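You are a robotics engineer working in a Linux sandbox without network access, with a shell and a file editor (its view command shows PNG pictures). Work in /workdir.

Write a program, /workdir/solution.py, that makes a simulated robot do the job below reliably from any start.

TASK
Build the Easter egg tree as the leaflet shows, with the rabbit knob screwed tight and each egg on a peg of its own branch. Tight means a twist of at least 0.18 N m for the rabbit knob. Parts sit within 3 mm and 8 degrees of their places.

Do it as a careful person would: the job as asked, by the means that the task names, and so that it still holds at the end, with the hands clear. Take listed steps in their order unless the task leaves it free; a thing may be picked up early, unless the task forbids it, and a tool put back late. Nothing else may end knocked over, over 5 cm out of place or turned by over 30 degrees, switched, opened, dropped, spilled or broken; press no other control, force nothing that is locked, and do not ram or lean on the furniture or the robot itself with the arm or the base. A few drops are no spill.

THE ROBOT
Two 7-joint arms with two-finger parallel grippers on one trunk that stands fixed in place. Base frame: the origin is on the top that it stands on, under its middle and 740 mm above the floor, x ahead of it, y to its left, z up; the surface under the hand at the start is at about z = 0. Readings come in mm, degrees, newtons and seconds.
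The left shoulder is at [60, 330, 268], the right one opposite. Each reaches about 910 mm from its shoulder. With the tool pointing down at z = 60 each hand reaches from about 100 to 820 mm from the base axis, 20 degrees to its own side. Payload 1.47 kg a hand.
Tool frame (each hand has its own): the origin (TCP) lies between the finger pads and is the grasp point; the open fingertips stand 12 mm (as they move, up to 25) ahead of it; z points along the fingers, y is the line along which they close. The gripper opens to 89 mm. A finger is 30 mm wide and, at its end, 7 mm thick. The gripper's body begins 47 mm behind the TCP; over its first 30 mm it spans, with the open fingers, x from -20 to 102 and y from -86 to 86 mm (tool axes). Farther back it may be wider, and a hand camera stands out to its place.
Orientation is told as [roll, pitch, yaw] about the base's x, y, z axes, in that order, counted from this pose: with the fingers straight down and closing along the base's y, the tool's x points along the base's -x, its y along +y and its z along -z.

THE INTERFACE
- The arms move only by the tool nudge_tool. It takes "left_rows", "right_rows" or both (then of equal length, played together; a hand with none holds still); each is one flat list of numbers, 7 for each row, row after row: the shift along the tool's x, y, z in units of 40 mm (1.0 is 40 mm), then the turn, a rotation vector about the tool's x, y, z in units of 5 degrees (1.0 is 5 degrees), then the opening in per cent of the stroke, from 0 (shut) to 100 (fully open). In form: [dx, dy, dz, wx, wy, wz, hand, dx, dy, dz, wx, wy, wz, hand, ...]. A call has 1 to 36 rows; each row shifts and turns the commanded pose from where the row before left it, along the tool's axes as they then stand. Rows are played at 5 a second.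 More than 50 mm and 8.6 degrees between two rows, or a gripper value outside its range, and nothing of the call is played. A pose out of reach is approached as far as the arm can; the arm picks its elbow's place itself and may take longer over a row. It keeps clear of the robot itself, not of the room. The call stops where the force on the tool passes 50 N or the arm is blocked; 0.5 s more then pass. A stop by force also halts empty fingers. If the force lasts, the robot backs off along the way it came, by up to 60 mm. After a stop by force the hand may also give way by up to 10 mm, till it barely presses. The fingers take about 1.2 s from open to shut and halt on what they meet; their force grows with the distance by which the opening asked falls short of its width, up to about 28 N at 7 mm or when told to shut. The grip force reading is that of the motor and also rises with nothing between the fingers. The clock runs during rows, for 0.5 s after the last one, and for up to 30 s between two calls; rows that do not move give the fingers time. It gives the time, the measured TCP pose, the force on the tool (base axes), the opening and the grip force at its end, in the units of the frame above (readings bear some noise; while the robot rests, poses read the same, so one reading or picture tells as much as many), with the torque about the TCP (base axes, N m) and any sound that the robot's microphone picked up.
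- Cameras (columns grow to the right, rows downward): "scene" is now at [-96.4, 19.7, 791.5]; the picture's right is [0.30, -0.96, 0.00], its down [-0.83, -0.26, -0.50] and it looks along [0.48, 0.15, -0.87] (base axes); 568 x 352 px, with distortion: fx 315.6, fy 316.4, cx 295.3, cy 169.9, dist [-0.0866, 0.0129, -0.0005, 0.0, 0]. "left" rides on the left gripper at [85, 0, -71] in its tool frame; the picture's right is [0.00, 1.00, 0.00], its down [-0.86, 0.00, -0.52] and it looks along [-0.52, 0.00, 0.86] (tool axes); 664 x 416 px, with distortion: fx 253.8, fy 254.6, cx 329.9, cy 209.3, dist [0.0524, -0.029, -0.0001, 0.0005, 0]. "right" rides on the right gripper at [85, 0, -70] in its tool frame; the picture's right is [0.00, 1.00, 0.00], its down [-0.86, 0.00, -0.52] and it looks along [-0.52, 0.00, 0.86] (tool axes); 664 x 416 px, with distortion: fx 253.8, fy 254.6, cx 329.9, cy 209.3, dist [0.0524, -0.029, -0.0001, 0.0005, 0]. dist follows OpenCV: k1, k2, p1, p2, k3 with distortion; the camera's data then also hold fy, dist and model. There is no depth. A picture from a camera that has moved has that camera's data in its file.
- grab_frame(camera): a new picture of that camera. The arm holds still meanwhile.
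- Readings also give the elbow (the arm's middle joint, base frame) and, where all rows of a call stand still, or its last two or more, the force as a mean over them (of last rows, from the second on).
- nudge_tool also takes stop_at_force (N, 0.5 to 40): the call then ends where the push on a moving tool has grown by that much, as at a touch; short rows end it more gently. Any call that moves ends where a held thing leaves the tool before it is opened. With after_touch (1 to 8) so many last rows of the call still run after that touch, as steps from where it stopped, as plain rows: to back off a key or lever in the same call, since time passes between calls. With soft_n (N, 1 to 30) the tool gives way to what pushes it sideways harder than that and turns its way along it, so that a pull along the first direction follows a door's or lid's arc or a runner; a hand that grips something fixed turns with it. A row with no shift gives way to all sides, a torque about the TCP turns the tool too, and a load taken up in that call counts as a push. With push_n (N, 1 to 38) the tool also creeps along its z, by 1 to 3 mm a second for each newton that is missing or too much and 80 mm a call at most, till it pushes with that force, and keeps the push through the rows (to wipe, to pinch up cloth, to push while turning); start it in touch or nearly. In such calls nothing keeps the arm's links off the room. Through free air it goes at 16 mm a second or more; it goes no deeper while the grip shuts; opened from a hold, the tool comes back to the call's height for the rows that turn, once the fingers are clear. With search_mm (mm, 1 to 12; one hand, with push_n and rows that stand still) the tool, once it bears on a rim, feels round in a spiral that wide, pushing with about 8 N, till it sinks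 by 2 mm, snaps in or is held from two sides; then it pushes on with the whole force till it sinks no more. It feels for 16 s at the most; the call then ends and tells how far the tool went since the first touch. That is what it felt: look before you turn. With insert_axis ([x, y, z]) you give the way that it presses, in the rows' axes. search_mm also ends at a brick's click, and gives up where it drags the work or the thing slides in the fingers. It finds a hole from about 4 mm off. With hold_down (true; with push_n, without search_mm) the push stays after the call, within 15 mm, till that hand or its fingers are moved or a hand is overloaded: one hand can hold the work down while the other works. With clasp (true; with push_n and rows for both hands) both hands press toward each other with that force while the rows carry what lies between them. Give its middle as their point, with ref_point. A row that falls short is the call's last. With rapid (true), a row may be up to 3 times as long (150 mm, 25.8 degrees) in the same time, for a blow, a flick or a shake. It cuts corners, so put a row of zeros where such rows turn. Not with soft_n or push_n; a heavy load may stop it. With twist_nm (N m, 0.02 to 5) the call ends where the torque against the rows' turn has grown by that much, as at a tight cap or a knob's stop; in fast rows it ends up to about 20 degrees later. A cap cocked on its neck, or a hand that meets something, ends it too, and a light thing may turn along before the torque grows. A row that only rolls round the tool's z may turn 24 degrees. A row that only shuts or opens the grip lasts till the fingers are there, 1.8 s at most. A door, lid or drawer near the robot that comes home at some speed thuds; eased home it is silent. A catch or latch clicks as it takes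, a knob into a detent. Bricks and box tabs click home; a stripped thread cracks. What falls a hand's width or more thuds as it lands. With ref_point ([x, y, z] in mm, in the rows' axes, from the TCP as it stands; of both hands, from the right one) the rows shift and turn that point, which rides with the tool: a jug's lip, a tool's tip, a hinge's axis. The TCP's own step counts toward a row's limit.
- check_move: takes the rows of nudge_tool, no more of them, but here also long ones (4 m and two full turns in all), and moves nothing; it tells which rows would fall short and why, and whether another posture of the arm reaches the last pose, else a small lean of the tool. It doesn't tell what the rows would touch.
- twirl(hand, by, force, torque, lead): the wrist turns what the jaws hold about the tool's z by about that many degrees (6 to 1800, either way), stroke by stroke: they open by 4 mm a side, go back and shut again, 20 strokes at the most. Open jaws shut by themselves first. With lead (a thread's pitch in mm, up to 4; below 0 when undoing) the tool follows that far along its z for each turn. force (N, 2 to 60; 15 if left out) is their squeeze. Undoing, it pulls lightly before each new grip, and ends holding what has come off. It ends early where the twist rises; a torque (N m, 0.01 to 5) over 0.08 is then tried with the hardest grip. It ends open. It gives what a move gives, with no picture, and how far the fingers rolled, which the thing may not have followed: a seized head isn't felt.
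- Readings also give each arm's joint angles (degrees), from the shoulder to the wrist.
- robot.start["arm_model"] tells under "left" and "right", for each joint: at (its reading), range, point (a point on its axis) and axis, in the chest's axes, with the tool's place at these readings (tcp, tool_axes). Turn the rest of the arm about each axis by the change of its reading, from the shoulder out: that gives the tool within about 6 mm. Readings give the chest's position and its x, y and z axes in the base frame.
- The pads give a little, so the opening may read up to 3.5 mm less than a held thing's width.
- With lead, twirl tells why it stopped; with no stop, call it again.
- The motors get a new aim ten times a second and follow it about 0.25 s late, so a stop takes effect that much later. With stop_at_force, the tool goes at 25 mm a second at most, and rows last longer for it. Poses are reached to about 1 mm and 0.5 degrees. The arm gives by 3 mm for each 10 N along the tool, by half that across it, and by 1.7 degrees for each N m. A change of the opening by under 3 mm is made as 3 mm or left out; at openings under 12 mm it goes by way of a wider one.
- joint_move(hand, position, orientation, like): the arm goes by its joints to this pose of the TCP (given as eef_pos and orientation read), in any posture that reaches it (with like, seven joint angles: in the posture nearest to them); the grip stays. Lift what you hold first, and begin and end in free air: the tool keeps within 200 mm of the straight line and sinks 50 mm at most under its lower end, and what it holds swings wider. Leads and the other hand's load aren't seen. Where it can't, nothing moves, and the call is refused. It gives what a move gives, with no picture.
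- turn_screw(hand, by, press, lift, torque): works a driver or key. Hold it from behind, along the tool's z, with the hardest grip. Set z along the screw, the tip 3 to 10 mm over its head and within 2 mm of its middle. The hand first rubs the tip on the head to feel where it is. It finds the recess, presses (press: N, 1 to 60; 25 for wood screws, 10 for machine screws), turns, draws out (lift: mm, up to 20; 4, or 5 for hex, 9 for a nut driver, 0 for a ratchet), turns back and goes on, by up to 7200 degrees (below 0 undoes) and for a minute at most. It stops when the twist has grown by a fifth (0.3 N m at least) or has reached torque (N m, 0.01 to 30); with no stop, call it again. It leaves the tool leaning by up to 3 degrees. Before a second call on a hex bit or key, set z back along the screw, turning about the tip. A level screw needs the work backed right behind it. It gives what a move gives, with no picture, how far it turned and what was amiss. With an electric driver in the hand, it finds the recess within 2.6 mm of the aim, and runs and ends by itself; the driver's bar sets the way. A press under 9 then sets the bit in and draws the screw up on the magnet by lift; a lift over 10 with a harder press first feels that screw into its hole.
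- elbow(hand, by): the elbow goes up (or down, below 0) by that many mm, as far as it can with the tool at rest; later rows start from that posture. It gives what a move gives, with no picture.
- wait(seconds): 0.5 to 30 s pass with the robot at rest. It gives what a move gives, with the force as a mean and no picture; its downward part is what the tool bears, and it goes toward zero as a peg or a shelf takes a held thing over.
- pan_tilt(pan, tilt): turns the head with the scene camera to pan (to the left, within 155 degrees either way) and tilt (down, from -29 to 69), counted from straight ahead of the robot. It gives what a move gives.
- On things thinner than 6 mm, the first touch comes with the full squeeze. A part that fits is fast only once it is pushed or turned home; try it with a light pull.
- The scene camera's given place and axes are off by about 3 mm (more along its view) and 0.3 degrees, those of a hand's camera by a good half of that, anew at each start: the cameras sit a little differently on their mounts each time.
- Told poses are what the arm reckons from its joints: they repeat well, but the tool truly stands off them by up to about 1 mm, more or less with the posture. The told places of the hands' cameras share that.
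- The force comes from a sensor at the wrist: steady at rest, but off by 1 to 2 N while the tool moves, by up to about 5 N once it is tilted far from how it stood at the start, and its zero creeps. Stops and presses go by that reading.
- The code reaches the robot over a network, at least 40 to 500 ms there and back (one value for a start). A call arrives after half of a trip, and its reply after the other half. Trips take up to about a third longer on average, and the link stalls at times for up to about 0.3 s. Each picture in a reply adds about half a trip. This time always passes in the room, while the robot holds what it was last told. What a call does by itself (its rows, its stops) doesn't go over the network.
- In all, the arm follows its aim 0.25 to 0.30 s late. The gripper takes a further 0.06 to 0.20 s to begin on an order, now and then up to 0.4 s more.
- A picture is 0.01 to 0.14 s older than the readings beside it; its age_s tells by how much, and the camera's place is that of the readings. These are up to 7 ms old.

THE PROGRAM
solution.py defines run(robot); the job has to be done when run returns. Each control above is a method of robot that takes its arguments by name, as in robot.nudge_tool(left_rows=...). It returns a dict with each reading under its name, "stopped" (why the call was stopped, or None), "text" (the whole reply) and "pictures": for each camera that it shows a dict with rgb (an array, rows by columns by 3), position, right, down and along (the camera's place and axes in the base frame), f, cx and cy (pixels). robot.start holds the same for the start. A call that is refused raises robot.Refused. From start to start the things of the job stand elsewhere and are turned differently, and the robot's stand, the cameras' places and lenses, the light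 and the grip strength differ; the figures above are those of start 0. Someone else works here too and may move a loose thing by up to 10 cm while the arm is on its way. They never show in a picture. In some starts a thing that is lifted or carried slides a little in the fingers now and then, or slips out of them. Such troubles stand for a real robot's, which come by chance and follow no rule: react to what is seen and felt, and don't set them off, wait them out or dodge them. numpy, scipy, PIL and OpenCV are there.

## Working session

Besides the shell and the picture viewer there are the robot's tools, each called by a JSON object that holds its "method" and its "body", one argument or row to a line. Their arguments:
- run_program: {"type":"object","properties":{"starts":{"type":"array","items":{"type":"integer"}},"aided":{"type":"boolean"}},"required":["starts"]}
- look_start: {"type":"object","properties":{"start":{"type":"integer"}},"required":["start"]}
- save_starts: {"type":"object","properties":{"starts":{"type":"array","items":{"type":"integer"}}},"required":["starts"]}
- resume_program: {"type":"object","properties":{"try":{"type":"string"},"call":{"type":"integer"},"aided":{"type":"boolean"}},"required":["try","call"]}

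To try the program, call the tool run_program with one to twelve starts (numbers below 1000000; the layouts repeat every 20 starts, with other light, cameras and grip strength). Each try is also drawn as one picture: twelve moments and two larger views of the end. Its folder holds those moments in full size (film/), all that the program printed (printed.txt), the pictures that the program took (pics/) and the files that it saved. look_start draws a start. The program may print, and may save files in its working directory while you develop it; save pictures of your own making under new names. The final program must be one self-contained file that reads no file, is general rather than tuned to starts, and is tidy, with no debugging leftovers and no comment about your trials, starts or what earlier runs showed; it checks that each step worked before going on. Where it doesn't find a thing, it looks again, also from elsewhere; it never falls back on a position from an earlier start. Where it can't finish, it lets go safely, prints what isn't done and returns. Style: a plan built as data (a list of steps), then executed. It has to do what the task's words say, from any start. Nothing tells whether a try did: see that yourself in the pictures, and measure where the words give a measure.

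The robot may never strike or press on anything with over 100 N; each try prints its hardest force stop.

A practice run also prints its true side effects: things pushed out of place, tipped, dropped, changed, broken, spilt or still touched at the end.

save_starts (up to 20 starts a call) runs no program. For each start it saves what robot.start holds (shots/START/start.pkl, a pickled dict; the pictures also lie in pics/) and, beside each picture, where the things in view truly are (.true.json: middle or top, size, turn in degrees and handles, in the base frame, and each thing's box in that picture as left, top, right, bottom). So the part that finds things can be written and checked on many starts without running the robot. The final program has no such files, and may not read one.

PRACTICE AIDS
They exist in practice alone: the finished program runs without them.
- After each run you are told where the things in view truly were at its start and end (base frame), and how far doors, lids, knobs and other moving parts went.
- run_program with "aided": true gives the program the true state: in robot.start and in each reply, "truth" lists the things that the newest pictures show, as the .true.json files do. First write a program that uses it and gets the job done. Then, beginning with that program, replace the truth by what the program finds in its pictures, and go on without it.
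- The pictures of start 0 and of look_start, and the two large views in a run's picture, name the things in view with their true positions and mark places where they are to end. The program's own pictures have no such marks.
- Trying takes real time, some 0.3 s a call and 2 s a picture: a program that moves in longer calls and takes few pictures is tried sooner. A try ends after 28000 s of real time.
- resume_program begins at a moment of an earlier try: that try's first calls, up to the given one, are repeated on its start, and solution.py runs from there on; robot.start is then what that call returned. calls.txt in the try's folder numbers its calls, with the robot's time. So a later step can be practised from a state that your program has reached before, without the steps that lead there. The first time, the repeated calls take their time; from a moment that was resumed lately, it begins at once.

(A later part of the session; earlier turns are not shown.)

```bash
cd /workdir/dev; cat p90_cell.py p91_job.py
```

```text
# ---------------------------------------------------------------- looking at parts and carrying them

# Where the hands' cameras look from, as (distance, azimuth, roll) about the shoulder, outward counted positive.
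VIEWPOINTS = ((330, 0, 0), (330, -45, 0), (330, 40, 0), (280, -70, 60), (500, 0, 150), (540, -25, 0), (480, 35, 90),
              (560, -40, -70))


def slides(load):
    """Poses to which a held part may have slid between the fingers, the nearest first."""
    steps = itertools.product((0, 3.5, -3.5, 7, -7, 11, -11), (0, 4, -4, 8, 12), (0, 3, -3, 7, -7, 12, -12))
    for x, z, tilt in sorted(steps, key=np.linalg.norm):
        yield pose((x, 0, z), turn((0, tilt, 0))) @ load.pose


class Workplace:
    """The two hands, what they know of the table, and the handling of single parts."""

    def __init__(self, robot):
        self.robot = robot
        self.hands = [Hand(robot, side) for side in ("left", "right")]
        self.tones = {}
        self.table = self.planner = self.move = None

    def view(self, picture, hand=None):
        view = View(picture)
        if hand:
            view.camera = hand.tool @ hand.mount
        view.screens = [*MAST_BOXES, *(b for h in self.hands for b in h.screens(own_camera=h is hand))]
        if hand not in self.tones:
            self.tones[hand] = table_tone(view)
        view.table_tone = self.tones[hand]
        return view

    def look(self, hand=None):
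        """A new view from a hand's camera, or from the head's."""
        camera = hand.side if hand else "scene"
        reply = self.robot.grab_frame(camera=camera)
        if hand:
            hand.read(reply)
        return self.view(reply["pictures"][camera], hand)

    def find_table(self):
        """Finds the leaflet, which tells where the table is, and the parts that show without moving an arm."""
        pictures = self.robot.start["pictures"]
        views = [self.view(pictures["scene"]), *(self.view(pictures[hand.side], hand) for hand in self.hands)]
        for pan in (0, 25, -25, 0):
            leaflet = find_leaflet(views)
            if leaflet is not None:
                self.table = Table(leaflet)
                self.planner = Planner(self.table, self.hands)
                for view in views:
                    self.table.observe(view)
                return
            self.robot.pan_tilt(pan=pan, tilt=45)
            views.append(self.look())
        raise Trouble("the leaflet is not in sight")

    def overview(self):
        """The head's view with both arms out of the way."""
        self.planner.aside = PARKINGS[0]
        for hand in self.hands:
            self.park(hand)
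        self.robot.pan_tilt(pan=0, tilt=62)
        return self.look()

    def viewpoints(self, variation):
        """The views of the hands' cameras from one place after another."""
        for (distance, azimuth, roll), hand in itertools.product(VIEWPOINTS, self.hands):
            outward = np.sign(hand.chain.shoulder[1])
            spot = hand.chain.from_polar(distance, outward * (azimuth + variation), SAFE_HEIGHT, outward * roll, 0)
            self.swing_to(hand, spot, hand.chain.plain([spot])[0][0])
            yield self.look(hand)

    def refined(self, thing, view, point, sigma, spins):
        """The pose of a level part of the tree, measured most exactly at one point of it; None if it is not there."""
        boxes = [*self.table.boxes(but=thing), *(b for h in self.hands if h.load for b in moved_boxes(h.tool, h.load.boxes))]
        found = best_fit(fit(view, thing.pose @ spun(spin), thing.shape, sigma, boxes, reach)
                         for spin in spins for reach in (2.5, 10, 20))
        if found is None:
            return None
        level = spun(heading(found.pose[:3, 0]), thing.pose[:3, 3])
        return shifted(level, (apply(found.pose, point) - apply(level, point)) * (1, 1, 0))

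    def measure_tree(self, view):
        found = self.refined(self.table.foot, view, (0, 0, POST_TOP), (5, 5, 0.7, 0.2, 0.2, 4), (0, 8, -8, 16, -16))
        if found is None:
            raise Trouble("the foot is not where it was seen")
        self.table.move_tree(Thing("foot", found))

    def measure_place(self, place, view):
        """Measures the tree, and the branch that a place is on, which has some play on the post."""
        self.measure_tree(view)
        if place.on:
            branch, peg = self.table.carrier(place), (place.end * peg_reach(place.on), 0, PEG_TOP)
            found = self.refined(branch, view, peg, (1.5, 1.5, 0.7, 0.5, 0.5, 2), (0, 2, -2, 4, -4))
            if found is not None:
                branch.pose = found

    def measure_load(self, hand, view):
        """Finds out how the part sits between the fingers; tells whether it could."""
        own, boxes = view.seen_from(hand.tool), moved_boxes(inverse(hand.tool), self.table.boxes())
        fits = (fit(own, T, hand.load.shape, (3, 0.5, 1.5, 0.5, 1.5, 0.5), boxes) for T in slides(hand.load))
        found = best_fit((f._replace(support=f.support - 0.012 * separation(f.pose, hand.load.pose)) for f in fits), 0.42)
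        if found:
            hand.load.pose = found.pose
        return found is not None

    def drive(self, hand, goal):
        """Takes a hand and its load to a pose by a clear way."""
        path = self.planner.way(hand, goal)
        if path is None:
            raise Trouble(f"there is no clear way for the {hand.side} hand")
        hand.travel(path)

    def withdraw(self, hand):
        """Draws a hand straight up till it is clear of everything."""
        for _ in range(8):
            if self.planner.obstacles(hand).gaps(rising(hand.tool, 30), hand.boxes()).min() > 15:
                return
            hand.lift(30)

    def rise(self, hand):
        """Takes a hand up to where it can swing round freely."""
        if hand.tool[2, 3] < SAFE_HEIGHT - 55:
            path = self.planner.way(hand, self.planner.gate(hand, hand.tool))
            if path:
                hand.travel(path)
            else:
                hand.lift(SAFE_HEIGHT - 50 - hand.tool[2, 3])

    def park(self, hand):
        park, posture = parking(hand.chain, self.planner.aside)
        if np.abs(hand.joints - posture).max() > 5:
            self.rise(hand)
            hand.swing(park, posture)

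    def swing_to(self, hand, gate, posture):
        for other in self.hands:
            if other is not hand:
                self.park(other)
        self.rise(hand)
        hand.swing(gate, posture)

    def approach(self, move):
        """Brings the open hand over the part of a move; gives its height above the grasp."""
        self.move, self.planner.aside, rise = move, move.aside, pick_rise(move.thing, move.pick)
        self.swing_to(move.hand, move.gate, move.posture)
        move.hand.grip = FULL_OPENING
        self.drive(move.hand, shifted(move.pick, rise * Z))
        return rise

    def close_in(self, hand, part, tool, rise):
        """Lowers the fingers to both sides of a part."""
        hand.grip = part.shape.width + FINGER_ROOM
        if self.planner.obstacles(hand, part).gaps(rising(tool, rise), hand_boxes(hand.grip)).min() < 1:
            raise Trouble(f"there is no room to take the {part.kind}")
        hand.go(shifted(tool, rise * Z), shifted(tool, (rise - 20) * Z), stride=12)
        if hand.feel([(tool, 5), (tool, 5)], 5):
            raise Trouble(f"the hand touched something beside the {part.kind}")

    def pick(self, move):
        """Goes to the part, looks at it closely and lifts it."""
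        hand, thing = move.hand, move.thing
        rise = self.approach(move)
        shown = self.table.observe(self.look(hand), thing.middle, 220)
        part = next((t for t in shown if t.kind == thing.kind and np.linalg.norm(t.middle - thing.middle) < 18), None)
        if part is None:
            self.table.forget(thing)
            raise Trouble(f"the {thing.kind} is not where it was seen")
        tool = min((part.pose @ spun(spin) @ move.grasp for spin in part.shape.spins),
                   key=lambda T: np.linalg.norm(turn_between(T, move.pick)))
        if np.linalg.norm(turn_between(tool, move.pick)) > 20:
            raise Trouble(f"the {thing.kind} lies otherwise than it seemed")
        self.close_in(hand, part, tool, rise)
        hand.set_grip(0)
        if abs(hand.opening - part.shape.width + 1.5) > 4.5:
            hand.set_grip(part.shape.width + FINGER_ROOM)
            raise Trouble(f"the fingers did not close on the {thing.kind}")
        self.table.loose.remove(part)
        hand.load = Thing(part.kind, inverse(hand.tool) @ tool @ inverse(move.grasp))
        hand.load.pose[1, 3] = 0
        hand.lift(rise)

    def set_down(self, hand, place):
        """Sets the load down on the table, with the tool near a pose."""
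        target = place @ hand.load.pose
        self.drive(hand, shifted(place, SET_DOWN_RISE * Z))
        known = self.measure_load(hand, self.look(hand))
        seat = hand.holding_at(target)
        hand.go(shifted(seat, (20 if known else 45) * Z), stride=15)
        hand.feel([(shifted(seat, 5 * Z), 4 if known else 2), (shifted(seat, -2 * Z), 1.2)], 2.5)
        part = hand.let_go()
        part.pose = target
        self.table.loose.append(part)
        hand.lift(SET_DOWN_RISE + 15)

    def shift(self, move):
        self.pick(move)
        self.set_down(move.hand, move.place)

    def shift_foot(self, move):
        """Takes the foot by its post and sets it down a little way off."""
        hand, foot, rise = move.hand, move.thing, self.approach(move)
        self.measure_tree(self.look(hand))
        tool, place = (min((T @ spun(spin) @ move.grasp for spin in foot.shape.spins), key=lambda P: separation(P, move.pick))
                       for T in (foot.pose, move.place @ inverse(move.grasp)))
        self.close_in(hand, foot, tool, rise)
        hand.set_grip(0)
        try:
            hand.go(shifted(tool, 8 * Z), shifted(place, 8 * Z), stride=4)
            hand.feel([(shifted(place, -2 * Z), 1.2)], 5)
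        finally:
            self.table.move_tree(Thing("foot", spun(heading(hand.tool[:3, 1]) - 90, hand.tool[:3, 3] * (1, 1, 0))))
            hand.set_grip(foot.shape.width + FINGER_ROOM)
        hand.lift(rise)
        self.measure_tree(self.look(hand))

    def set_aside(self, hand):
        place = self.planner.way_down(hand)
        if place is None:
            raise Trouble(f"there is no place to set the {hand.load.kind} down")
        self.set_down(hand, place)

    def lower(self, hand):
        """Takes the load straight down till it touches something, and lets go."""
        hand.feel([(shifted(hand.aim, -hand.aim[2, 3] * Z), 2.5)], 3)
        self.table.loose.append(hand.let_go())

    def fetch(self, kind, target, rise):
        """Gets a part into a hand and `rise` above a target pose, first moving it on the table if need be."""
        for _ in range(4):
            parts = [thing for thing in self.table.loose if thing.kind == kind]
            if not parts:
                raise Trouble(f"no {kind} is in sight")
            moves = [self.planner.best_move(t, fitting_grasps(kind), [target], rise) for t in parts if t.upright]
            move = min(filter(None, moves), key=lambda m: m.cost, default=None)
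            if move:
                self.pick(move)
                self.drive(move.hand, shifted(move.place, rise * Z))
                return move.hand
            shifts = itertools.chain((self.planner.shift_move(t, target, rise) for t in parts),
                                     map(self.planner.shift_move, [*self.table.neighbours(parts), *parts]))
            move = next(filter(None, shifts), None)
            if move is None:
                break
            self.shift(move)
        raise Trouble(f"no hand can take the {kind} to its place")


# ---------------------------------------------------------------- the job

# A step that is not `needed` is left out if it does not succeed.
Step = namedtuple("Step", "action place needed", defaults=(None, True))

PLAN = [
    Step("survey"),
    Step("site_foot", needed=False),
    Step("make_room", needed=False),
    Step("thread", Place("longest branch", 40)),
    Step("thread", Place("bead", 54)),
    Step("thread", Place("long branch", 88, turn=90)),
    Step("thread", Place("bead", 102)),
    Step("thread", Place("short branch", 136)),
    Step("thread", Place("bead", 150)),
    Step("thread", Place("shortest branch", 184, turn=90)),
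    Step("screw_on", Place("rabbit knob", BRANCH_THICKNESS, on="shortest branch")),
    *(Step("peg", Place(colour + " egg", BRANCH_THICKNESS, on=branch, end=end))
      for colour, branch in zip(EGG_COLOURS, BRANCH_LENGTHS) for end in (1, -1)),
    Step("inspect"),
]

MOST_SETBACKS, MOST_SHIFTS = 8, 6
SEATED = 7.0
SIDESTEPS = ((1.5, 0), (-1.5, 0), (0, 1.5), (0, -1.5), (3, 0), (-3, 0))
# The knob is wound on till it is snug, and then tightened under a push that keeps the foot from turning along.
SNUG, TIGHT, STEADYING_PUSH = 0.07, 0.27, 7
STROKE, MOST_STROKES, THREAD_LENGTH = 140, 22, 4 * 360


def describe(step):
    return " ".join([step.action.replace("_", " "), *([step.place.kind] if step.place else [])])


class Builder(Workplace):
    """Carries out a plan; each action is the method of that name."""

    def __init__(self, robot, plan):
        super().__init__(robot)
        self.plan, self.done = plan, set()
        self.surveys = self.wound = 0

    def open_places(self):
        return [step.place for step in self.plan if step.place and step.place not in self.table.built]

    def missing(self):
        """Whether a part that is still needed has not been found."""
        lacking = Counter(place.kind for place in self.open_places()) - Counter(thing.kind for thing in self.table.loose)
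        return bool(lacking) or self.table.foot is None

    def in_place(self, place, view):
        """How well a view shows a part at its place, as a Sighting."""
        part = self.table.built.get(place) or Thing(place.kind, self.table.target(place))
        boxes = self.table.boxes(but=part)
        found = best_fit(fit(view, shifted(part.pose, height * Z), part.shape, (0.8, 0.8, 3, 0.5, 0.5, 2), boxes)
                         for height in (0, 3, 6)) or Fit(part.pose, 0.0, 0)
        return Sighting(Thing(part.kind, found.pose), found.support, *colour_match(view, found.pose, part.shape, boxes))

    def confirm(self, place, view):
        """Takes a part off the list of built ones if a view shows its place empty."""
        seen = self.in_place(place, view)
        if seen.share > 0.4 and seen.colour < 0.2 and (place.end or not seen.support):
            del self.table.built[place]
            self.done = {step for step in self.done if step.place != place}
            raise Trouble(f"the {place.kind} is not at its place")

    def line_up(self, hand, place):
        """Measures the held part and its place from one picture; gives the tool's pose with the part seated."""
        view = self.look(hand)
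        self.measure_place(place, view)
        if not self.measure_load(hand, view):
            raise Trouble(f"the {place.kind} cannot be made out between the fingers")
        seat = hand.holding_at(self.table.target(place))
        boxes = hand_boxes(hand.load.shape.width + FINGER_ROOM)
        if self.planner.obstacles(hand).gaps(rising(seat, tip_height(place)), boxes).min() < -1:
            raise Trouble(f"the {place.kind} has slid too far between the fingers")
        return seat

    def slide_down(self, hand, seat, mouth, force):
        """Lowers the part, slowly at the mouth of its hole, stepping aside where it catches; tells whether it got home."""
        legs = [(mouth + 3, 3), (max(mouth - 9, 4), 1.2), (4, 5), (-0.5, 1.1)]
        sidesteps, goal = iter(SIDESTEPS), seat
        for _ in range(len(SIDESTEPS) + 1):
            free, height = hand.force, hand.tool[2, 3] - seat[2, 3]
            hand.feel([(shifted(goal, h * Z), stride) for h, stride in legs if h < height], force)
            height, push = hand.tool[2, 3] - seat[2, 3], (hand.force - free) * (1, 1, 0)
            if height < SEATED:
                return True
            if np.linalg.norm(push) > 0.8:
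                aside = (hand.tool - seat)[:3, 3] * (1, 1, 0) + unit(push) * min(1.2, np.linalg.norm(push))
            else:
                aside = apply(spun(facing_of(seat)), (*next(sidesteps, (0, 0)), 0))
            goal = shifted(seat, aside)
            hand.go(shifted(hand.aim, 3 * Z), shifted(goal, (height + 4) * Z), stride=3)
        return False

    def bring_home(self, place, mouth, forces):
        """Fetches a part, lowers it onto its post or peg and lets go; gives the hand and where it held the part."""
        tip = tip_height(place)
        hand = self.fetch(place.kind, self.table.target(place), tip + HOVER)
        for _ in range(2):
            seat = self.line_up(hand, place)
            hand.go(shifted(seat, (tip + HOVER - 4) * Z), stride=8)
            hand.feel([(shifted(seat, (tip + 5) * Z), 4)] * 2, 4)
            lever = flat_distance(seat, self.table.target(place))
            if self.slide_down(hand, seat, mouth, float(np.clip(300 / max(lever, 1), *forces))):
                self.table.add(place)
                return hand, hand.let_go().pose
            hand.go(shifted(seat, (tip + HOVER) * Z), stride=15)
        raise Trouble(f"the {place.kind} does not go down to its place")

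    def leave(self, hand, place):
        """Draws the open hand up and checks that the part stays."""
        hand.lift(tip_height(place) + HOVER + 15)
        self.confirm(place, self.look(hand))

    def put_on(self, place, mouth, forces):
        if place not in self.table.built:
            self.leave(self.bring_home(place, mouth, forces)[0], place)

    def return_to(self, place):
        """Lowers a hand round a part that stands on the tree; gives the hand and the part's pose."""
        part = self.table.built[place]
        move = self.planner.best_move(part, fitting_grasps(part.kind), [part.pose], HOVER)
        if move is None:
            raise Trouble(f"no hand can reach the {part.kind}")
        rise = self.approach(move)
        view = self.look(move.hand)
        self.measure_place(place, view)
        part.pose = self.table.target(place)
        self.confirm(place, view)
        offset = part.pose[:3, 3] - (move.pick @ inverse(move.grasp))[:3, 3]
        self.close_in(move.hand, part, shifted(move.pick, offset + 3 * Z), rise)
        return move.hand, part.pose

    def wind(self, hand, axis, height):
        """Turns the knob stroke by stroke, with the wrist in the middle of its range; tells whether it became tight."""
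        ready = hand.chain.from_polar(*hand.chain.polar(axis)[:2], height, STROKE / 2, 0)
        for _ in range(MOST_STROKES):
            hand.go(ready)
            self.wound += STROKE
            if hand.twirl(STROKE, SNUG):
                hand.go(ready)
                if hand.twist(STROKE, TIGHT, STEADYING_PUSH):
                    return True
        return False

    # ---- the actions

    def survey(self, _=None):
        """Looks from one place after another until all parts are found."""
        if self.table is None:
            self.find_table()
        self.table.observe(self.overview())
        views, self.surveys = self.viewpoints((0, 12, -12)[self.surveys % 3]), self.surveys + 1
        while self.missing() and (view := next(views, None)):
            self.table.observe(view)
        if self.missing():
            self.table.ghosts.clear()
        if self.table.foot is None:
            raise Trouble("the foot is not in sight")

    def site_foot(self, _):
        move = self.planner.foot_move()
        if move:
            self.shift_foot(move)

    def make_room(self, _):
        for _ in range(MOST_SHIFTS):
            move = next(filter(None, map(self.planner.shift_move, self.planner.in_the_way(self.open_places()))), None)
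            if move is None:
                return
            self.shift(move)

    def thread(self, place):
        self.put_on(place, POST_TOP - place.height, (4, 7))

    def peg(self, place):
        self.put_on(place, tip_height(place), (3, 3))

    def screw_on(self, place):
        if place in self.table.built:
            hand, axis = self.return_to(place)
        else:
            (hand, axis), self.wound = self.bring_home(place, tip_height(place), (3, 3)), 0
        tight = self.wind(hand, axis, (self.table.target(place) @ fitting_grasps(place.kind)[0].pose)[2, 3] + 3)
        self.leave(hand, place)
        if not tight or self.wound < THREAD_LENGTH:
            raise Trouble(f"the {place.kind} does not go tight on its seat")

    def inspect(self, _):
        view = self.overview()
        for place in [place for place in self.table.built if place.end]:
            self.confirm(place, view)

    # ---- getting through the plan

    def recover(self, step):
        """Gets the hand free and empty after a setback, and looks at everything anew."""
        if self.move:
            hand, place = self.move.hand, step.place
            self.withdraw(hand)
            view = self.look(hand)
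            if place and place not in self.table.built and not hand.load:
                seen = self.in_place(place, view)
                if seen.share > 0.4 and seen.support > 0.6 and seen.contrast > 0.4:
                    self.table.add(place)
            self.table.observe(view)
            if hand.load:
                self.set_aside(hand)
            self.planner.failed.append(self.move)
            self.move = None
        self.survey()

    def carry_out(self):
        """Takes the steps in their order, each again after a setback; gives those that are not done."""
        setbacks, upset = Counter(), False
        while (to_do := [step for step in self.plan if step not in self.done]) and setbacks[to_do[0]] <= MOST_SETBACKS:
            step = to_do[0]
            try:
                if upset:
                    self.recover(step)
                else:
                    if step.needed or setbacks[step] < MOST_SETBACKS / 2:
                        getattr(self, step.action)(step.place)
                        print("Done:", describe(step))
                    self.done.add(step)
                    self.move = None
                upset = False
            except Trouble as trouble:
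                print(f"Setback in step '{describe(step)}': {trouble}")
                setbacks[step] += 1
                upset = True
        return to_do

    def stand_back(self):
        """Sets down what is still held, straight down if there is no better way, and takes the hands away."""
        for hand, action in itertools.product(self.hands if self.table else (), ("set_aside", "lower", "park")):
            try:
                if action == "park" or hand.load:
                    self.withdraw(hand)
                    getattr(self, action)(hand)
            except Trouble as trouble:
                print("While standing back:", trouble)


def run(robot):
    builder = Builder(robot, PLAN)
    not_done = builder.carry_out()
    if not_done:
        builder.stand_back()
        print("Not done:", "; ".join(describe(step) for step in not_done))
```

```bash
cd /workdir/dev; cat debug.py build.sh res.sh lg.sh ed.py t_reg.py t_id2.py t_kn.py pl.sh why.py; nproc; free -g
```

```text
# ================= DEBUG LAYER (development only)
import time, pickle
from PIL import Image
np.set_printoptions(suppress=True, precision=2, linewidth=200)
DBG = {"n": 0, "last": None, "truth": [], "t": 0, "fit": None}
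def _show(T): return np.r_[T[:3, 3], Rotation.from_matrix(T[:3, :3]).as_euler("xyz", degrees=True)]
class _Spy:
    def __init__(s, robot): s._r = robot; s.start = robot.start; s.Refused = robot.Refused
    def __getattr__(s, name):
        def f(**kw):
            DBG["n"] += 1
            try: r = getattr(s._r, name)(**kw)
            except s._r.Refused as e:
                print("  #%d %s REFUSED %s" % (DBG["n"], name, e)); raise
            DBG["t"] = r.get("t", DBG["t"])
            if name == "grab_frame": DBG["pic"] = DBG["n"]; DBG["truth"] = r.get("truth") or []; print("  #%d picture %s" % (DBG["n"], kw["camera"])); return r
            if name == "check_move": print("  #%d check" % DBG["n"], r["text"][:200]); return r
            side = kw.get("hand") or ("left" if "left_rows" in kw else "right")
            n = len(kw.get(side + "_rows", [])) // 7
            extra = [l for l in r["text"].split("\n") if not l.startswith(("left_", "right_", "chest", "head", "t:", "left joints allow", "right joints allow")) and l.strip()]
            extra = " | ".join(extra).replace("the force on the tool changed by as much as was asked; the commanded pose now lies on the row's line, as far along as the tool got", "TOUCH")
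            print("  #%d t=%.0f %s %s n=%d %s p=%s o=%s F=%s M=%s w=%s q=%s %s" % (DBG["n"], r["t"], name[:5], side[0], n, {k: v for k, v in kw.items() if k not in ("hand", "position", "orientation", "like") and "rows" not in k} or "",
                  r[side + "_eef_pos"], r[side + "_orientation"], r[side + "_force"], r[side + "_moment"], r[side + "_gripper_width"], [round(x) for x in r[side + "_joint angles"]], extra[:400]))
            if extra and "TOUCH" not in extra: print("* #%d %s" % (DBG["n"], extra[:260]))
            return r
        return f
def _wrap(cls, name, before=None, after=None):
    f = getattr(cls, name)
    def g(*a, **k):
        if before: before(*a, **k)
        r = f(*a, **k)
        if after: after(r, *a, **k)
        return r
    setattr(cls, name, g)
def _overlay(view, items, tag):
    S = 2
    im = cv2.resize((255 * (view.rgb / 255) ** .8).astype(np.uint8), None, fx=S, fy=S, interpolation=cv2.INTER_CUBIC)
    for T, shape, boxes in items:
        for p in shape.pieces:
            if not p.sharp: continue
            pts, n, sh = visible_outline(view, T, p, [*boxes, *([] if shape.spins is ALL_ROUND else [(m, h - .8) for m, h in moved_boxes(T, shape.boxes)])])
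            for (u, v) in view.project(pts): cv2.circle(im, (int(((u + .5) * S - .5) * 16), int(((v + .5) * S - .5) * 16)), 10, (255, 0, 0), -1, cv2.LINE_AA, 4)
    Image.fromarray(im).rotate(180 if view.focal[0] < 290 else 0).save("d%03d_%s.jpg" % (DBG.get("pic", 0), tag), quality=85)
def _near(kind, p):
    c = [t for t in DBG["truth"] if kind.split()[0] + " " in t["name"] + " " and kind.split()[-1] in t["name"]]
    return min(c, key=lambda t: np.linalg.norm(t["centre"] - p)) if c else None
def _fitnote(): return "none" if DBG["fit"] is None else "s=%.2f n=%d k=%d" % (DBG["fit"].support, DBG["fit"].count, DBG["k"])
_best_fit = best_fit
def best_fit(fits, *a):
    DBG["k"] = 0
    def counted():
        for f in fits: DBG["k"] += 1; yield f
    DBG["fit"] = _best_fit(counted(), *a); return DBG["fit"]
def _before_load(b, hand, view): DBG["load0"] = hand.load.pose.copy()
def _after_load(r, b, hand, view):
    tool = hand.tool; T = tool @ hand.load.pose
    c = apply(T, (0, 0, hand.load.shape.height / 2)); t = _near(hand.load.kind, c)
    d = np.r_[hand.load.pose[:3, 3] - DBG["load0"][:3, 3], turn_between(DBG["load0"], hand.load.pose)]
    print(" L #%d load" % DBG["n"], _fitnote(), "moved", d.round(1), "err", None if t is None else ((c - t["centre"]) @ spun(facing_of(tool))[:3, :3]).round(1), None if t is None else "tilt %s vs %.1f" % (t["tilt"], angle(T[:3, 2], Z)))
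    _overlay(view, [(T, hand.load.shape, b.table.boxes())], "load")
def _after_refine(r, b, thing, view, *a, **k):
    t = _near(thing.kind, thing.middle)
    print(" R #%d" % DBG["n"], thing.kind, _fitnote(), *([] if r is None else ["moved", (r[:2, 3] - thing.pose[:2, 3]).round(1), round(wrapped(heading(r[:3, 0]) - heading(thing.pose[:3, 0])), 1)]),
          *([] if r is None or t is None else ["err", (r[:2, 3] - t["centre"][:2]).round(1), round((heading(r[:3, 0]) - t["yaw"] + 90) % 180 - 90, 1)]))
    _overlay(view, [(DBG["fit"].pose if DBG["fit"] else thing.pose, thing.shape, b.table.boxes(but=thing) + [x for h in b.hands if h.load for x in moved_boxes(h.tool, h.load.boxes)])], thing.kind.split()[0])
def _after_in_place(r, b, place, view):
    print(" C #%d" % DBG["n"], place.kind, _fitnote(), "colour %.2f contrast %.2f share %.2f dz %.1f" % (r.colour, r.contrast, r.share, r.thing.pose[2, 3] - b.table.target(place)[2, 3]))
    if view.focal[0] < 290: _overlay(view, [(r.thing.pose, r.thing.shape, b.table.boxes(but=b.table.built.get(place)))], "in")
def _after_observe(r, tb, view, *a):
    print("   seen", "; ".join("%s %.1f %.1f%s" % (t.kind, *t.middle[:2], "" if t.upright else " lying") for t in r))
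def _before_approach(b, m):
    print(" PICK #%d t=%.0f" % (DBG["n"], DBG["t"]), m.thing.kind, m.thing.middle.round(), f"{m.hand.side} c={m.cost:.1f} off={m.grasp[0,3]:.0f} lean={lean_of(m.grasp):.0f} roll={m.hand.chain.polar(m.pick)[3]:.0f}>{m.hand.chain.polar(m.place)[3]:.0f} J3={m.posture[2]:.0f} aside={m.aside} to", m.place[:3, 3].round())
def _dumps(tb): return dict(foot=tb.foot and (tb.foot.pose.copy(), tb.foot.distance), built=[(tuple(p), t.pose.copy()) for p, t in tb.built.items()], loose=[(t.kind, t.pose.copy(), t.distance) for t in tb.loose], ghosts=[(t.kind, t.pose.copy(), t.distance) for t in tb.ghosts])
def _after_look(v, b, hand=None):
    if b.table: pickle.dump(dict(camera=v.camera, tool=hand.tool if hand else None, screens=v.screens, tone=v.table_tone, side=hand.side if hand else "scene", load=(hand.load.kind, hand.load.pose) if hand and hand.load else None,
                     leaflet=b.table.leaflet, things=[(t.kind, t.pose, t in b.table.loose) for t in b.table.things()], table=_dumps(b.table), truth=DBG["truth"]), open("v%03d.pkl" % DBG["pic"], "wb"))
def _before_slide(b, hand, seat, *a): DBG["seat"] = seat; DBG["stops"] = []
def _after_slide(r, b, hand, seat, *a): print(" D #%d" % DBG["n"], r, *DBG["stops"]); DBG["seat"] = None
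def _before_feel(h, *a): DBG["f0"] = h.force
def _after_feel(r, h, *a):
    if DBG.get("seat") is not None:
        R = spun(facing_of(h.tool))[:3, :3]; DBG["stops"].append("%s%s" % (((h.tool - DBG["seat"])[:3, 3] @ R).round(1), ((h.force - DBG["f0"]) @ R).round(1) if r else "free"))
def _after_play(r, h, *a, **k): print("      lag", h.tool[:3, 3] - h.aim[:3, 3], turn_between(h.aim, h.tool))
_wrap(Workplace, "measure_load", _before_load, _after_load)
_wrap(Workplace, "refined", None, _after_refine)
_wrap(Builder, "in_place", None, _after_in_place)
_wrap(Builder, "slide_down", _before_slide, _after_slide)
_wrap(Hand, "feel", _before_feel, _after_feel)
_wrap(Table, "observe", None, _after_observe)
_wrap(Workplace, "approach", _before_approach)
_wrap(Hand, "play", None, _after_play)
_wrap(Workplace, "look", None, _after_look)
class _P(pickle.Pickler):
    def persistent_id(s, o): return "robot" if isinstance(o, _Spy) else None
def _saver(name):
    def save(b, *a):
        with open("state%03d.pkl" % DBG["n"], "wb") as f: _P(f).dump((b, name))
        print(" STATE", DBG["n"], name)
    return save
for _name in ("site_foot", "make_room", "thread", "peg", "screw_on", "inspect", "recover"): _wrap(Builder, _name, _saver(_name))
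def _resume(robot, folder, n):
    class U(pickle.Unpickler):
        def persistent_load(s, k): return robot
        def find_class(s, m, name): return globals()[name] if name in ("Builder", "Hand", "Chain", "Table", "Planner", "Thing", "Shape", "Piece", "View", "Move", "Step", "Place", "Grasp", "Obstacles") else super().find_class(m, name)
    b, name = U(open(f"/workdir/runs/{folder}/state{n:03d}.pkl", "rb")).load(); DBG["n"] = n
    for t in [*b.table.things(), *(h.load for h in b.hands if h.load)]: t.shape = SHAPES[t.kind]
    b.plan = PLAN; b.__dict__.setdefault("wound", 0)
    for h in b.hands:
        if "correction" in h.__dict__: h.mount = h.mount @ h.__dict__.pop("correction")
    if name == "recover": b.recover(next(s for s in b.plan if s not in b.done))
    return b
_run = run
def run(robot):
    import contextlib, io, sys, types
    sys.modules.setdefault(__name__, types.ModuleType(__name__)).__dict__.update(globals())
    t0 = time.process_time()
    with open("log.txt", "w", buffering=1) as f:
        try:
            with contextlib.redirect_stdout(f): _run(_Spy(robot))
        finally:
            lines = open("log.txt").read().split("\n")
            print("\n".join(l[:200] for l in lines if l and not l.startswith((" ", "Done", "* "))))
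            print(sum(l.startswith("Done") for l in lines), "steps done; t=%.0f cpu=%.0f" % (DBG["t"], time.process_time() - t0))
cd /workdir/dev; cat p[0-9]*.py > lib.py
if [ "$1" = final ]; then cp lib.py ../solution.py; elif [ "$1" = debug ]; then cat lib.py debug.py $2 > ../solution.py; fi
cd /workdir/dev; (echo "FROM = ('$1', $2)"; cat r.py $3) > _r.py; sh build.sh debug _r.py
grep -v "^  \|STATE" /workdir/runs/$1*/log.txt | cut -c1-${2:-230}
def sub(f,a,b,n=1):
    s=open(f).read(); assert s.count(a)>=1,(f,a); open(f,'w').write(s.replace(a,b) if n==0 else s.replace(a,b,n))
def between(f,a,b,new):
    s=open(f).read(); i=s.index(a); j=s.index(b,i) if b else len(s); open(f,'w').write(s[:i]+new+s[j:])
"""python3 t_reg.py pattern tones out: sightings in all saved views against what was known"""
from t_slide import *
import multiprocessing as mp
def table_of(d):
    tb=Table(d['leaflet'])
    for i,(k,T,l) in enumerate(d['things']):
        if k=='foot': tb.foot=Thing(k,T,300)
        elif l: tb.loose.append(Thing(k,T,300))
        else: tb.built[i]=Thing(k,T)
    return tb
NAME={'egg tree foot':'foot','wooden bead':'bead'}
kind_of=lambda n:NAME.get(n,n.replace(' peg',''))
def one(f):
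    run=f.rsplit('/',1)[0];n=int(f.split('/')[-1][1:4]);v,d=vload(run,n)
    if d['load'] or not any(l for k,T,l in d['things']): return []
    tb=table_of(d);out=[];tag=f'{run[-11:]}:{n} {d["side"][0]}'
    found=tb.sightings(v,np.zeros(3),2000)
    truth=[t for t in d['truth'] if t['centre'][2]<35]
    for x in found:
        if x.kind=='foot' or tb.impossible(x): continue
        c=[t for t in truth if kind_of(t['name'])==x.kind and np.linalg.norm(x.middle[:2]-t['centre'][:2])<30]
        k=[o for o in tb.loose if o.kind==x.kind and np.linalg.norm(x.middle-o.middle)<30]
        if c:
            up=c[0]['tilt']<20;e=np.linalg.norm(apply(x.pose,(0,0,x.shape.height/2))[:2]-c[0]['centre'][:2])
            out.append((tag,x.kind,'ok' if up==x.upright and e<4+x.distance/80 else f'WRONG up={x.upright} e={e:.0f}',round(x.distance)))
        elif k: out.append((tag,x.kind,'ok' if k[0].upright==x.upright else f'DIFFERS up={x.upright}',round(x.distance)))
        else: out.append((tag,x.kind,f'EXTRA {x.middle.round()} up={x.upright}',round(x.distance)))
    for o in tb.loose:
        dist=np.sum((v.eye-o.middle)**2)/v.eye[2]
        if not any(x.kind==o.kind and np.linalg.norm(x.middle-o.middle)<30 for x in found) and v.shows(corners(o.boxes).reshape(-1,3),tb.boxes(but=o)).mean()>.9:
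            out.append((tag,o.kind,'MISS' if dist>400 else 'NEARMISS',round(dist)))
    return out
if __name__=='__main__':
    fs=sorted(f for p in sys.argv[1].split(',') for f in glob.glob(f'/workdir/runs/{p}*/v*.pkl'))
    with mp.Pool(2) as p: R=[r for rs in p.map(one,fs,8) for r in rs]
    open(sys.argv[2],'w').write('\n'.join(' '.join(map(str,r)) for r in R)+'\n')
    print(len(fs),sorted(Counter((r[1].split()[-1],r[2].split()[0]) for r in R).items()))
from t_reg import *
_m=lib.measure;ims=[]
for a in sys.argv[1:]:
    run,n,tone=a.split(':');v,d=vload(glob.glob('/workdir/runs/'+run+'*')[0],int(n));tb=table_of(d);S=[]
    o=min((t for t in tb.loose if t.shape.tone==tone),key=lambda t:np.linalg.norm(t.middle-v.eye));print(a,o.middle,o.upright)
    def m(t,*a,**k):
        s=_m(t,*a,**k)
        if t.shape.tone==tone and np.linalg.norm(t.middle-o.middle)<40: print('  ',t.kind,'up' if t.upright else 'ly',t.middle.round(),'->',s.thing.middle.round(1),'sup %.2f col %.2f con %.2f sh %.2f d %.0f'%(s.support,s.colour,s.contrast,s.share,s.thing.distance));S.append(s)
        return s
    lib.measure=m
    print('  =>',[(t.kind,t.middle.round(),t.upright) for t in tb.sightings(v,o.middle,60)])
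    u=np.clip(v.project(o.middle).astype(int),60,v.size-60);s=np.s_[u[1]-60:u[1]+60,u[0]-60:u[0]+60]
    up=lambda im:cv2.resize(im.astype(np.uint8),(360,360),interpolation=cv2.INTER_CUBIC)
    ims+=[up(255*(v.rgb[s]/255)**.7),up(255*np.dstack([v.tone(tone)[s]]*3))]
sheet(ims,'/workdir/pics/z.png',4)
from t_slide import *
ims=[]
for a in sys.argv[1:]:
    run,n=a.split(':');v,d=vload(glob.glob('/workdir/runs/'+run+'*')[0],int(n))
    ks=[t for t in d['truth'] if 'knob' in t['name']]
    c=ks[0]['centre'] if ks else [T[:3,3] for k,T,l in d['things'] if 'knob' in k][0]
    print(a,ks and {k:ks[0][k] for k in ('centre','tilt','yaw')}, 'tone',v.table_tone)
    u=v.project(np.array(c,float)).astype(int);s=np.s_[max(u[1]-55,0):u[1]+55,max(u[0]-55,0):u[0]+55]
    ch=v.chroma-v.table_tone;cast=local_cast(ch,v.light)
    print('  at centre',ch[u[1]-3:u[1]+4,u[0]-3:u[0]+4].mean((0,1)),'cast',cast[u[1],u[0]],'light',v.light[u[1],u[0]],'round',ch[s][:,:15].mean((0,1)),v.light[s][:,:15].mean())
    up=lambda im:cv2.resize(im.astype(np.uint8),(440,440),interpolation=cv2.INTER_CUBIC)
    ims+= [up(255*(v.rgb[s]/255)**.7),up(255*np.dstack([v.tone('white')[s]]*3)),up(np.clip(128+500*np.dstack([ch[s][...,0],0*ch[s][...,0],ch[s][...,1]]),0,255))]
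sheet(ims,'/workdir/pics/z.png',3)
cd /workdir/dev; sh build.sh; export OMP_NUM_THREADS=1 OPENBLAS_NUM_THREADS=1
timeout 560 python3 t_plan.py 0 1 2 3 4 5 6 7 8 9 > plan_a.txt 2>&1 &
timeout 560 python3 t_plan.py 10 11 12 13 14 15 16 17 18 19 > plan_b.txt 2>&1; wait
cat plan_a.txt plan_b.txt | sed 's/rabbit //; s/ aside=60//; s/J3=-\?0 //; s/\.\]/]/g; s/\. / /g'
"""python3 why.py folder state [place index]: why planning for the next step fails"""
from t_st import *
from t_plan import desc
np.set_printoptions(suppress=True,precision=0,linewidth=200)
b=state(sys.argv[1],int(sys.argv[2]))
print('leaflet',b.table.leaflet,'foot',b.table.foot.pose[:3,3],round(heading(b.table.foot.pose[:3,0])))
print([(t.kind,*t.middle[:2].round().astype(int).tolist(),round(heading(t.pose[:3,0])),t.upright,round(t.distance)) for t in b.table.loose]);print('ghosts',[(t.kind,t.middle) for t in b.table.ghosts])
_r=Planner.route;_a=Planner.approaches;_p=Planner.paths
def paths(self,hand,start,goal,boxes,ob,least=False):
    n=0
    for p in _p(self,hand,start,goal,boxes,ob,least): n+=1;yield p
    if not n: print('   nopath',hand.side[0],hand.chain.polar(start),hand.chain.polar(goal),[round(float(self.way_out(T,boxes,ob)[1])) for T in (start,goal)])
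def route(hand,joints,paths,ob):
    why=[]
    for path in paths:
        ps=hand.chain.follow(joints,path)
        if ps is not None and ob.arm_gap(hand.chain,ps).min()>0: return path,ps[-1]
        why.append('F' if ps is None else 'A%.0f'%ob.arm_gap(hand.chain,ps).min())
    if why: print('   noroute',hand.side[0],hand.chain.polar(path[0]),hand.chain.polar(path[-1]),*why)
def appr(self,thing,poses,hold,rise=None):
    r=_a(self,thing,poses,hold,rise)
    if len(poses): print(' A','place' if rise else 'pick',apply(poses[0],(0,0,0)),round(lean_of(hold)),round(hold[0,3]),{h.side[0]:[(round(float(a.cost),1),round(a.roll)) for a in v[:4]] for h,v in r.items()})
    return r
Planner.route,Planner.approaches,Planner.paths=staticmethod(route),appr,paths
place=b.open_places()[0]
for t in b.table.loose:
    if t.kind==place.kind:
        m=b.planner.best_move(t,fitting_grasps(t.kind),[b.table.target(place)],tip_height(place)+HOVER);print('BEST',m and desc(m))
        if not m and len(sys.argv)>3:
            m=b.planner.shift_move(t,b.table.target(place),tip_height(place)+HOVER);print('SHIFT',m and desc(m))
2
               total        used        free      shared  buff/cache   available
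Mem:               3           0           3           0           0           3
Swap:              0           0           0
```

```bash
cd /workdir/dev; sh lg.sh 021_start22 260 | head -60; cat r.py t_slide.py | head -60
```

```text
Done: survey
Done: site foot
 PICK #7 t=16 rabbit knob [429.  74.  16.] left c=5.9 off=19 lean=90 roll=-98>-90 J3=0 aside=60 to [505. 327.  35.]
 L #16 load s=0.84 n=66 k=1 moved [-1.   0.   0.5 -0.   1.1  0.1] err None None
Done: make room
 PICK #20 t=46 longest branch [281. 267.   7.] right c=7.1 off=76 lean=-0 roll=-66>33 J3=0 aside=135 to [329.  86.  67.]
 R #31 foot s=1.00 n=104 k=1 moved [0.1 1.3] -0.0 err [-0.5  1.6] -0.1
 L #31 load s=0.70 n=174 k=245 moved [-0.5 -0.3  7.2  0.1  4.4  0.2] err [ 0.9 -0.  -0.5] tilt 5 vs 4.7
 D #35 True [0.3 0.1 2.9]free
 C #38 longest branch s=0.85 n=133 k=1 colour 0.84 contrast 0.84 share 0.94 dz -1.0
Done: thread longest branch
 PICK #38 t=103 bead [187.  77.  17.] right c=5.0 off=11 lean=41 roll=-12>23 J3=-0 aside=60 to [331.  22.  87.]
 R #49 foot s=0.79 n=163 k=1 moved [1.1 0.8] -0.2 err [0.7 1.4] -0.3
 L #49 load s=0.79 n=81 k=1 moved [ 0.2  0.1 -0.5 -0.1  1.2  0.1] err [ 1.6  0.1 -0.3] tilt 0 vs 1.2
 D #53 True [0.7 0.1 0.2]free
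 C #56 bead none colour 0.69 contrast 0.69 share 0.12 dz 0.0
Done: thread bead
 PICK #56 t=146 long branch [437. 422.   7.] left c=7.2 off=76 lean=-0 roll=-15>42 J3=0 aside=60 to [406.  12. 115.]
 R #67 foot s=1.00 n=96 k=1 moved [ 0.2 -1.6] 0.3 err [ 0.9 -0.2] -0.0
 L #67 load s=0.78 n=144 k=2 moved [ 0.7 -0.1  3.8 -0.   2.5  0.4] err [ 0.9 -0.3 -0.5] tilt 2 vs 2.5
 D #71 True [0.7 0.3 2.2]free
 C #74 long branch s=0.86 n=132 k=1 colour 0.85 contrast 0.71 share 0.96 dz 0.1
Done: thread long branch
 PICK #74 t=190 bead [ 122. -211.   17.] left c=5.3 off=11 lean=41 roll=82>49 J3=0 aside=60 to [341.  11. 135.]
 R #84 foot s=0.92 n=157 k=1 moved [-0.8 -0.3] -0.1 err [ 0.1 -0.5] -0.1
 L #84 load s=0.78 n=84 k=1 moved [ 0.4  0.1  0.5  0.1  1.5 -0.1] err [-0.9 -0.9 -0.4] tilt 0 vs 1.4
 D #88 True [-1.5  0.9 -0.3]free
 C #91 bead s=1.00 n=51 k=1 colour 1.00 contrast 0.94 share 0.52 dz 0.4
Done: thread bead
 PICK #91 t=228 short branch [313. 162.   7.] right c=5.7 off=42 lean=-0 roll=122>35 J3=0 aside=60 to [329.  52. 163.]
 R #102 foot s=0.87 n=98 k=1 moved [-0.8  1.4] -0.1 err [-0.7  0.9] -0.1
 L #102 load s=0.82 n=180 k=1 moved [-0.4 -0.2  0.2  0.   0.1  0.3] err [ 0.8 -0.5  0.2] tilt 0 vs 0.2
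 D #105 True [ 0.2  0.1 -0.1]free
 C #108 short branch s=0.82 n=151 k=1 colour 0.94 contrast 0.73 share 1.00 dz -0.6
Done: thread short branch
 PICK #108 t=270 bead [ 265. -394.   17.] right c=4.7 off=11 lean=41 roll=31>37 J3=-0 aside=60 to [328.  23. 183.]
 R #118 foot s=0.76 n=103 k=15 moved [0.8 0.4] -0.0 err [0.1 1.3] -0.2
 L #118 load s=0.74 n=84 k=245 moved [ 0.5  0.2 -1.1 -0.  -0.9  0. ] err [ 2.8 -0.2  0.1] tilt 0 vs 0.8
 D #121 True [ 0.3 -0.2  0.6]free
 C #124 bead s=0.87 n=87 k=1 colour 1.00 contrast 0.95 share 0.89 dz -0.2
Done: thread bead
 PICK #124 t=310 shortest branch [212. 419.   7.] right c=11.0 off=-34 lean=-25 roll=19>8 J3=-0 aside=135 to [249. 256.  31.]
Setback in step 'thread shortest branch': there is no room to take the shortest branch
* #132 right hand out of reach, approached as far as the arm can: row 1 (row 1: the arm would meet the other arm; short by 15.0 mm and 0.0 degrees)
Setback in step 'thread shortest branch': the right hand did not arrive: out of reach
* #133 right hand out of reach, approached as far as the arm can: row 1 (row 1: the arm would meet the other arm; short by 15.0 mm and 0.0 degrees)
Setback in step 'thread shortest branch': the right hand did not arrive: out of reach
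* #134 right hand out of reach, approached as far as the arm can: row 1 (row 1: the arm would meet the other arm; short by 15.0 mm and 0.0 degrees)
Setback in step 'thread shortest branch': the right hand did not arrive: out of reach
* #135 right hand out of reach, approached as far as the arm can: row 1 (row 1: the arm would meet the other arm; short by 15.0 mm and 0.0 degrees)
Setback in step 'thread shortest branch': the right hand did not arrive: out of reach
* #136 right hand out of reach, approached as far as the arm can: row 1 (row 1: the arm would meet the other arm; short by 15.0 mm and 0.0 degrees)
Setback in step 'thread shortest branch': the right hand did not arrive: out of reach
* #137 right hand out of reach, approached as far as the arm can: row 1 (row 1: the arm would meet the other arm; short by 15.0 mm and 0.0 degrees)
Setback in step 'thread shortest branch': the right hand did not arrive: out of reach
* #138 right hand out of reach, approached as far as the arm can: row 1 (row 1: the arm would meet the other arm; short by 15.0 mm and 0.0 degrees)
Setback in step 'thread shortest branch': the right hand did not arrive: out of reach
* #139 right hand out of reach, approached as far as the arm can: row 1 (row 1: the arm would meet the other arm; short by 15.0 mm and 0.0 degrees)
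Setback in step 'thread shortest branch': the right hand did not arrive: out of reach
* #141 right hand out of reach, approached as far as the arm can: row 1 (row 1: the arm would meet the other arm; short by 15.0 mm and 0.0 degrees)
def _run(robot):
    print("Not done:", [describe(s) for s in _resume(robot, FROM[0], FROM[1]).carry_out()])
from vt import *
import lib,re
def vload(run,n):
    d=pickle.load(open(f'{run}/v{n:03d}.pkl','rb'))
    c=sorted(glob.glob(f'{run}/pics/*_{d["side"]}.png'))
    best=min(c,key=lambda p:np.linalg.norm(np.array(json.load(open(p[:-4]+'.json'))['position'])-d['camera'][:3,3])+abs(int(p.split('/')[-1][:3])-n)*.3)
    v=View(pic(best));v.camera=d['camera'];v.screens=d['screens'];v.table_tone=d['tone'];v.tool=d['tool'];return v,d
def cases(pattern):
    for f in sorted(glob.glob(f'/workdir/runs/{pattern}/d*_load.jpg')):
        run=f.rsplit('/',1)[0];n=int(f.split('/')[-1][1:4]);v,d=vload(run,n)
        things=[Thing(k,T) for k,T,l in d['things']]
        yield run.split('/')[-1],n,v,d,moved_boxes(inverse(v.tool),[b for t in things for b in t.boxes])
_settle=lib.settle;PER=[]
def settle(view,T,start,matches,sigma,pivot):
    f=_settle(view,T,start,matches,sigma,pivot)
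    PER[:]=[(len(m.weights),round(float(np.mean((m.weights>.15)&(np.abs(((m.pixels-view.project(apply(f.pose,m.points)))*m.normals).sum(1))<.9))),2)) for m in matches]
    return f
lib.settle=settle
if __name__=='__main__':
  for run,n,v,d,boxes in cases(sys.argv[1]):
    k,T=d['load'];own=v.seen_from(v.tool);print(run,n,k)
    for x,z,t in ((0,0,0),(6,0,0),(0,5,0),(0,0,6)):
        P=pose((x,0,z),turn((0,t,0)))@T
        f=fit(own,P,SHAPES[k],(3,.5,1.5,.5,1.5,.5),boxes)
        print('   ',(x,z,t),'s=%.2f'%f.support,(f.pose[:3,3]-T[:3,3]).round(1),turn_between(T,f.pose)[1].round(1),PER)
```

```bash
cd /workdir/dev; cat t_plan.py t_st.py; cat plan_a.txt | cut -c1-200 | head -70
```

```text
from t_det2 import *
class Fake:
    class Refused(Exception): pass
    def __init__(s,st): s.start=st
KNOB={}
def world(i):
    st=pickle.load(open(f'../shots/{i}/start.pkl','rb'));V=views_of(st)
    tb=Table(find_leaflet(V.values()))
    for v in V.values(): tb.observe(v)
    knob=[t for t in tb.loose if t.kind=='rabbit knob' and not t.upright]
    tb.loose=[];tb.foot=None
    for t in truth_of(i):
        k=kind_of(t['name']);T=spun(t['yaw'],(*t['centre'][:2],0))
        if k=='foot': tb.foot=Thing(k,T)
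        elif k=='rabbit knob':
            if not knob: knob=[Thing(k,lying(SHAPES[k],(*t['centre'][:2],0),t['yaw']))]
        else: tb.loose.append(Thing(k,T))
    if not knob: knob=[Thing('rabbit knob',lying(SHAPES['rabbit knob'],{15:(490,171,0),9:(215,-395,0)}.get(i,(300,0,0)),0))]
    tb.loose+=knob
    r=Fake(st);return tb,[Hand(r,'left'),Hand(r,'right')]
def desc(m): return f"{m.hand.side[0]} c={m.cost:.1f} off={m.grasp[0,3]:.0f} lean={lean_of(m.grasp):.0f} roll={m.hand.chain.polar(m.pick)[3]:.0f}>{m.hand.chain.polar(m.place)[3]:.0f} J3={m.posture[2]:.0f} aside={m.aside}"
def run(i,verbose=True,jitter=None):
    tb,hands=world(i);P=Planner(tb,hands);out=[];B=Builder.__new__(Builder);B.table,B.planner,B.plan,B.hands=tb,P,PLAN,hands;t0=time.time()
    if jitter: jitter(tb)
    m=P.foot_move()
    if m:
        T=m.place@inverse(m.grasp);out.append(f'  SHIFT foot {tb.foot.pose[:2,3].round()} {heading(tb.foot.pose[:3,0]):.0f} room {P.site_room(tb.foot.pose):.0f} -> {T[:2,3].round()} {heading(T[:3,0]):.0f} room {P.site_room(T):.0f} {desc(m)}');tb.move_tree(Thing('foot',T))
    for rep in range(6):
        t=time.time();m=next(filter(None,map(P.shift_move,P.in_the_way(B.open_places()))),None)
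        if not m: break
        out.append(f'  SHIFT early {m.thing.kind} {m.thing.middle[:2].round()} -> {m.place[:2,3].round()} {desc(m)} {time.time()-t:.1f}s');m.thing.pose=m.place@inverse(m.grasp)
    for place in [s.place for s in PLAN if s.place]:
        k,T,rise=place.kind,tb.target(place),tip_height(place)+HOVER
        for rep in range(4):
            t=time.time()
            c=[x for x in tb.loose if x.kind==k]
            if not c: out.append(f'{k}: none');break
            ms=[m for m in (P.best_move(x,fitting_grasps(k),[T],rise) for x in c if x.upright) if m]
            if ms:
                m=min(ms,key=lambda m:m.cost);tb.loose.remove(m.thing);out.append(f'{k}: {desc(m)} {time.time()-t:.1f}s'+' SLOW'*(time.time()-t>8));break
            m=next(filter(None,(P.shift_move(x,T,rise) for x in c)),None)
            if not m: out.append(f'{k}: FAIL {[x.middle.round() for x in c]} {time.time()-t:.1f}s');tb.loose.remove(c[0]);break
            out.append(f'  SHIFT {k} {m.thing.middle[:2].round()} -> {m.place[:2,3].round()} {desc(m)} {time.time()-t:.1f}s');m.thing.pose=m.place@inverse(m.grasp)
        tb.built[place]=Thing(k,T)
    print('start',i,round(time.time()-t0),'s');print('\n'.join(o for o in out if verbose or 'SHIFT' in o or 'FAIL' in o or 'none' in o or 'SLOW' in o or float(o.split('c=')[1].split()[0])>10),flush=True)
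if __name__=='__main__':
    for i in map(int,[a for a in sys.argv[1:] if a!='-v'] or range(20)): run(i,'-v' in sys.argv)
import pickle, sys, time
from lib import *
import lib
class Fake:
    class Refused(Exception): pass
def state(folder,n):
    class U(pickle.Unpickler):
        def persistent_load(s,k): return Fake()
        def find_class(s,m,name): return getattr(lib,name) if name in ("Builder","Hand","Chain","Table","Planner","Thing","Shape","Piece","View","Move","Step","Place","Grasp","Obstacles") else super().find_class(m,name)
    b,name=U(open(f"/workdir/runs/{folder}/state{n:03d}.pkl","rb")).load()
    for t in [*b.table.things(), *(h.load for h in b.hands if h.load)]: t.shape = SHAPES[t.kind]
    return b
np.set_printoptions(suppress=True,precision=1,linewidth=200)
start 0 13 s
  SHIFT rabbit knob [225. 111.] -> [255.   2.] r c=8.5 off=12 lean=35 roll=26>30 J3=41 aside=60 6.5s
start 1 12 s
  SHIFT rabbit knob [ 305. -307.] -> [180. -60.] l c=1.5 off=19 lean=90 roll=118>133 J3=0 aside=60 3.2s
  SHIFT rabbit knob [180. -60.] -> [194. -46.] l c=10.3 off=-20 lean=-65 roll=-46>-65 J3=0 aside=60 1.1s
start 2 22 s
  SHIFT early rabbit knob [428.  73.] -> [505. 327.] l c=6.6 off=19 lean=90 roll=-97>-90 J3=0 aside=60 2.2s
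  SHIFT shortest branch [212. 419.] -> [337. 346.] l c=12.6 off=9 lean=25 roll=62>37 J3=26 aside=60 5.2s
  SHIFT rabbit knob [505. 315.] -> [385. 298.] l c=6.8 off=-18 lean=-55 roll=90>111 J3=0 aside=60 1.8s
start 3 23 s
  SHIFT early blue egg [414. 125.] -> [480. 140.] r c=0.2 off=0 lean=-0 roll=3>-3 J3=-0 aside=60 12.2s
  SHIFT rabbit knob [ 465. -258.] -> [ 510. -252.] r c=5.2 off=-18 lean=-55 roll=12>95 J3=-0 aside=60 1.6s
start 4 8 s
  SHIFT rabbit knob [ 355. -164.] -> [ 421. -220.] r c=9.1 off=-18 lean=-55 roll=-110>-77 J3=0 aside=60 1.3s
start 5 11 s
  SHIFT rabbit knob [ 451. -158.] -> [172. -80.] l c=6.0 off=-18 lean=-55 roll=-103>-90 J3=-0 aside=60 1.3s
start 6 9 s
  SHIFT early bead [488. -24.] -> [ 280. -135.] l c=0.6 off=0 lean=-0 roll=2>5 J3=0 aside=60 0.7s
  SHIFT rabbit knob [205. -50.] -> [ 148. -110.] l c=5.8 off=-18 lean=-55 roll=32>-101 J3=0 aside=60 2.1s
start 7 8 s
  SHIFT early bead [500. 139.] -> [180. 165.] r c=1.4 off=0 lean=-0 roll=107>104 J3=0 aside=60 0.8s
  SHIFT early rabbit knob [450. -53.] -> [460. -91.] l c=8.5 off=-20 lean=-65 roll=-3>-59 J3=43 aside=60 0.4s
start 8 12 s
  SHIFT foot [262. 208.] 169 room 67 -> [298. 187.] 13 room 144 r c=0.6 off=0 lean=-0 roll=-80>-52 J3=-0 aside=60
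  SHIFT early rabbit knob [257.  79.] -> [480. -90.] l c=9.8 off=-20 lean=-65 roll=-41>-45 J3=0 aside=60 1.0s
longest branch: l c=10.8 off=76 lean=-0 roll=166>35 J3=-0 aside=60 0.2s
start 9 13 s
  SHIFT rabbit knob [ 227. -412.] -> [318. 252.] l c=10.8 off=-19 lean=-60 roll=166>152 J3=0 aside=135 2.8s
```

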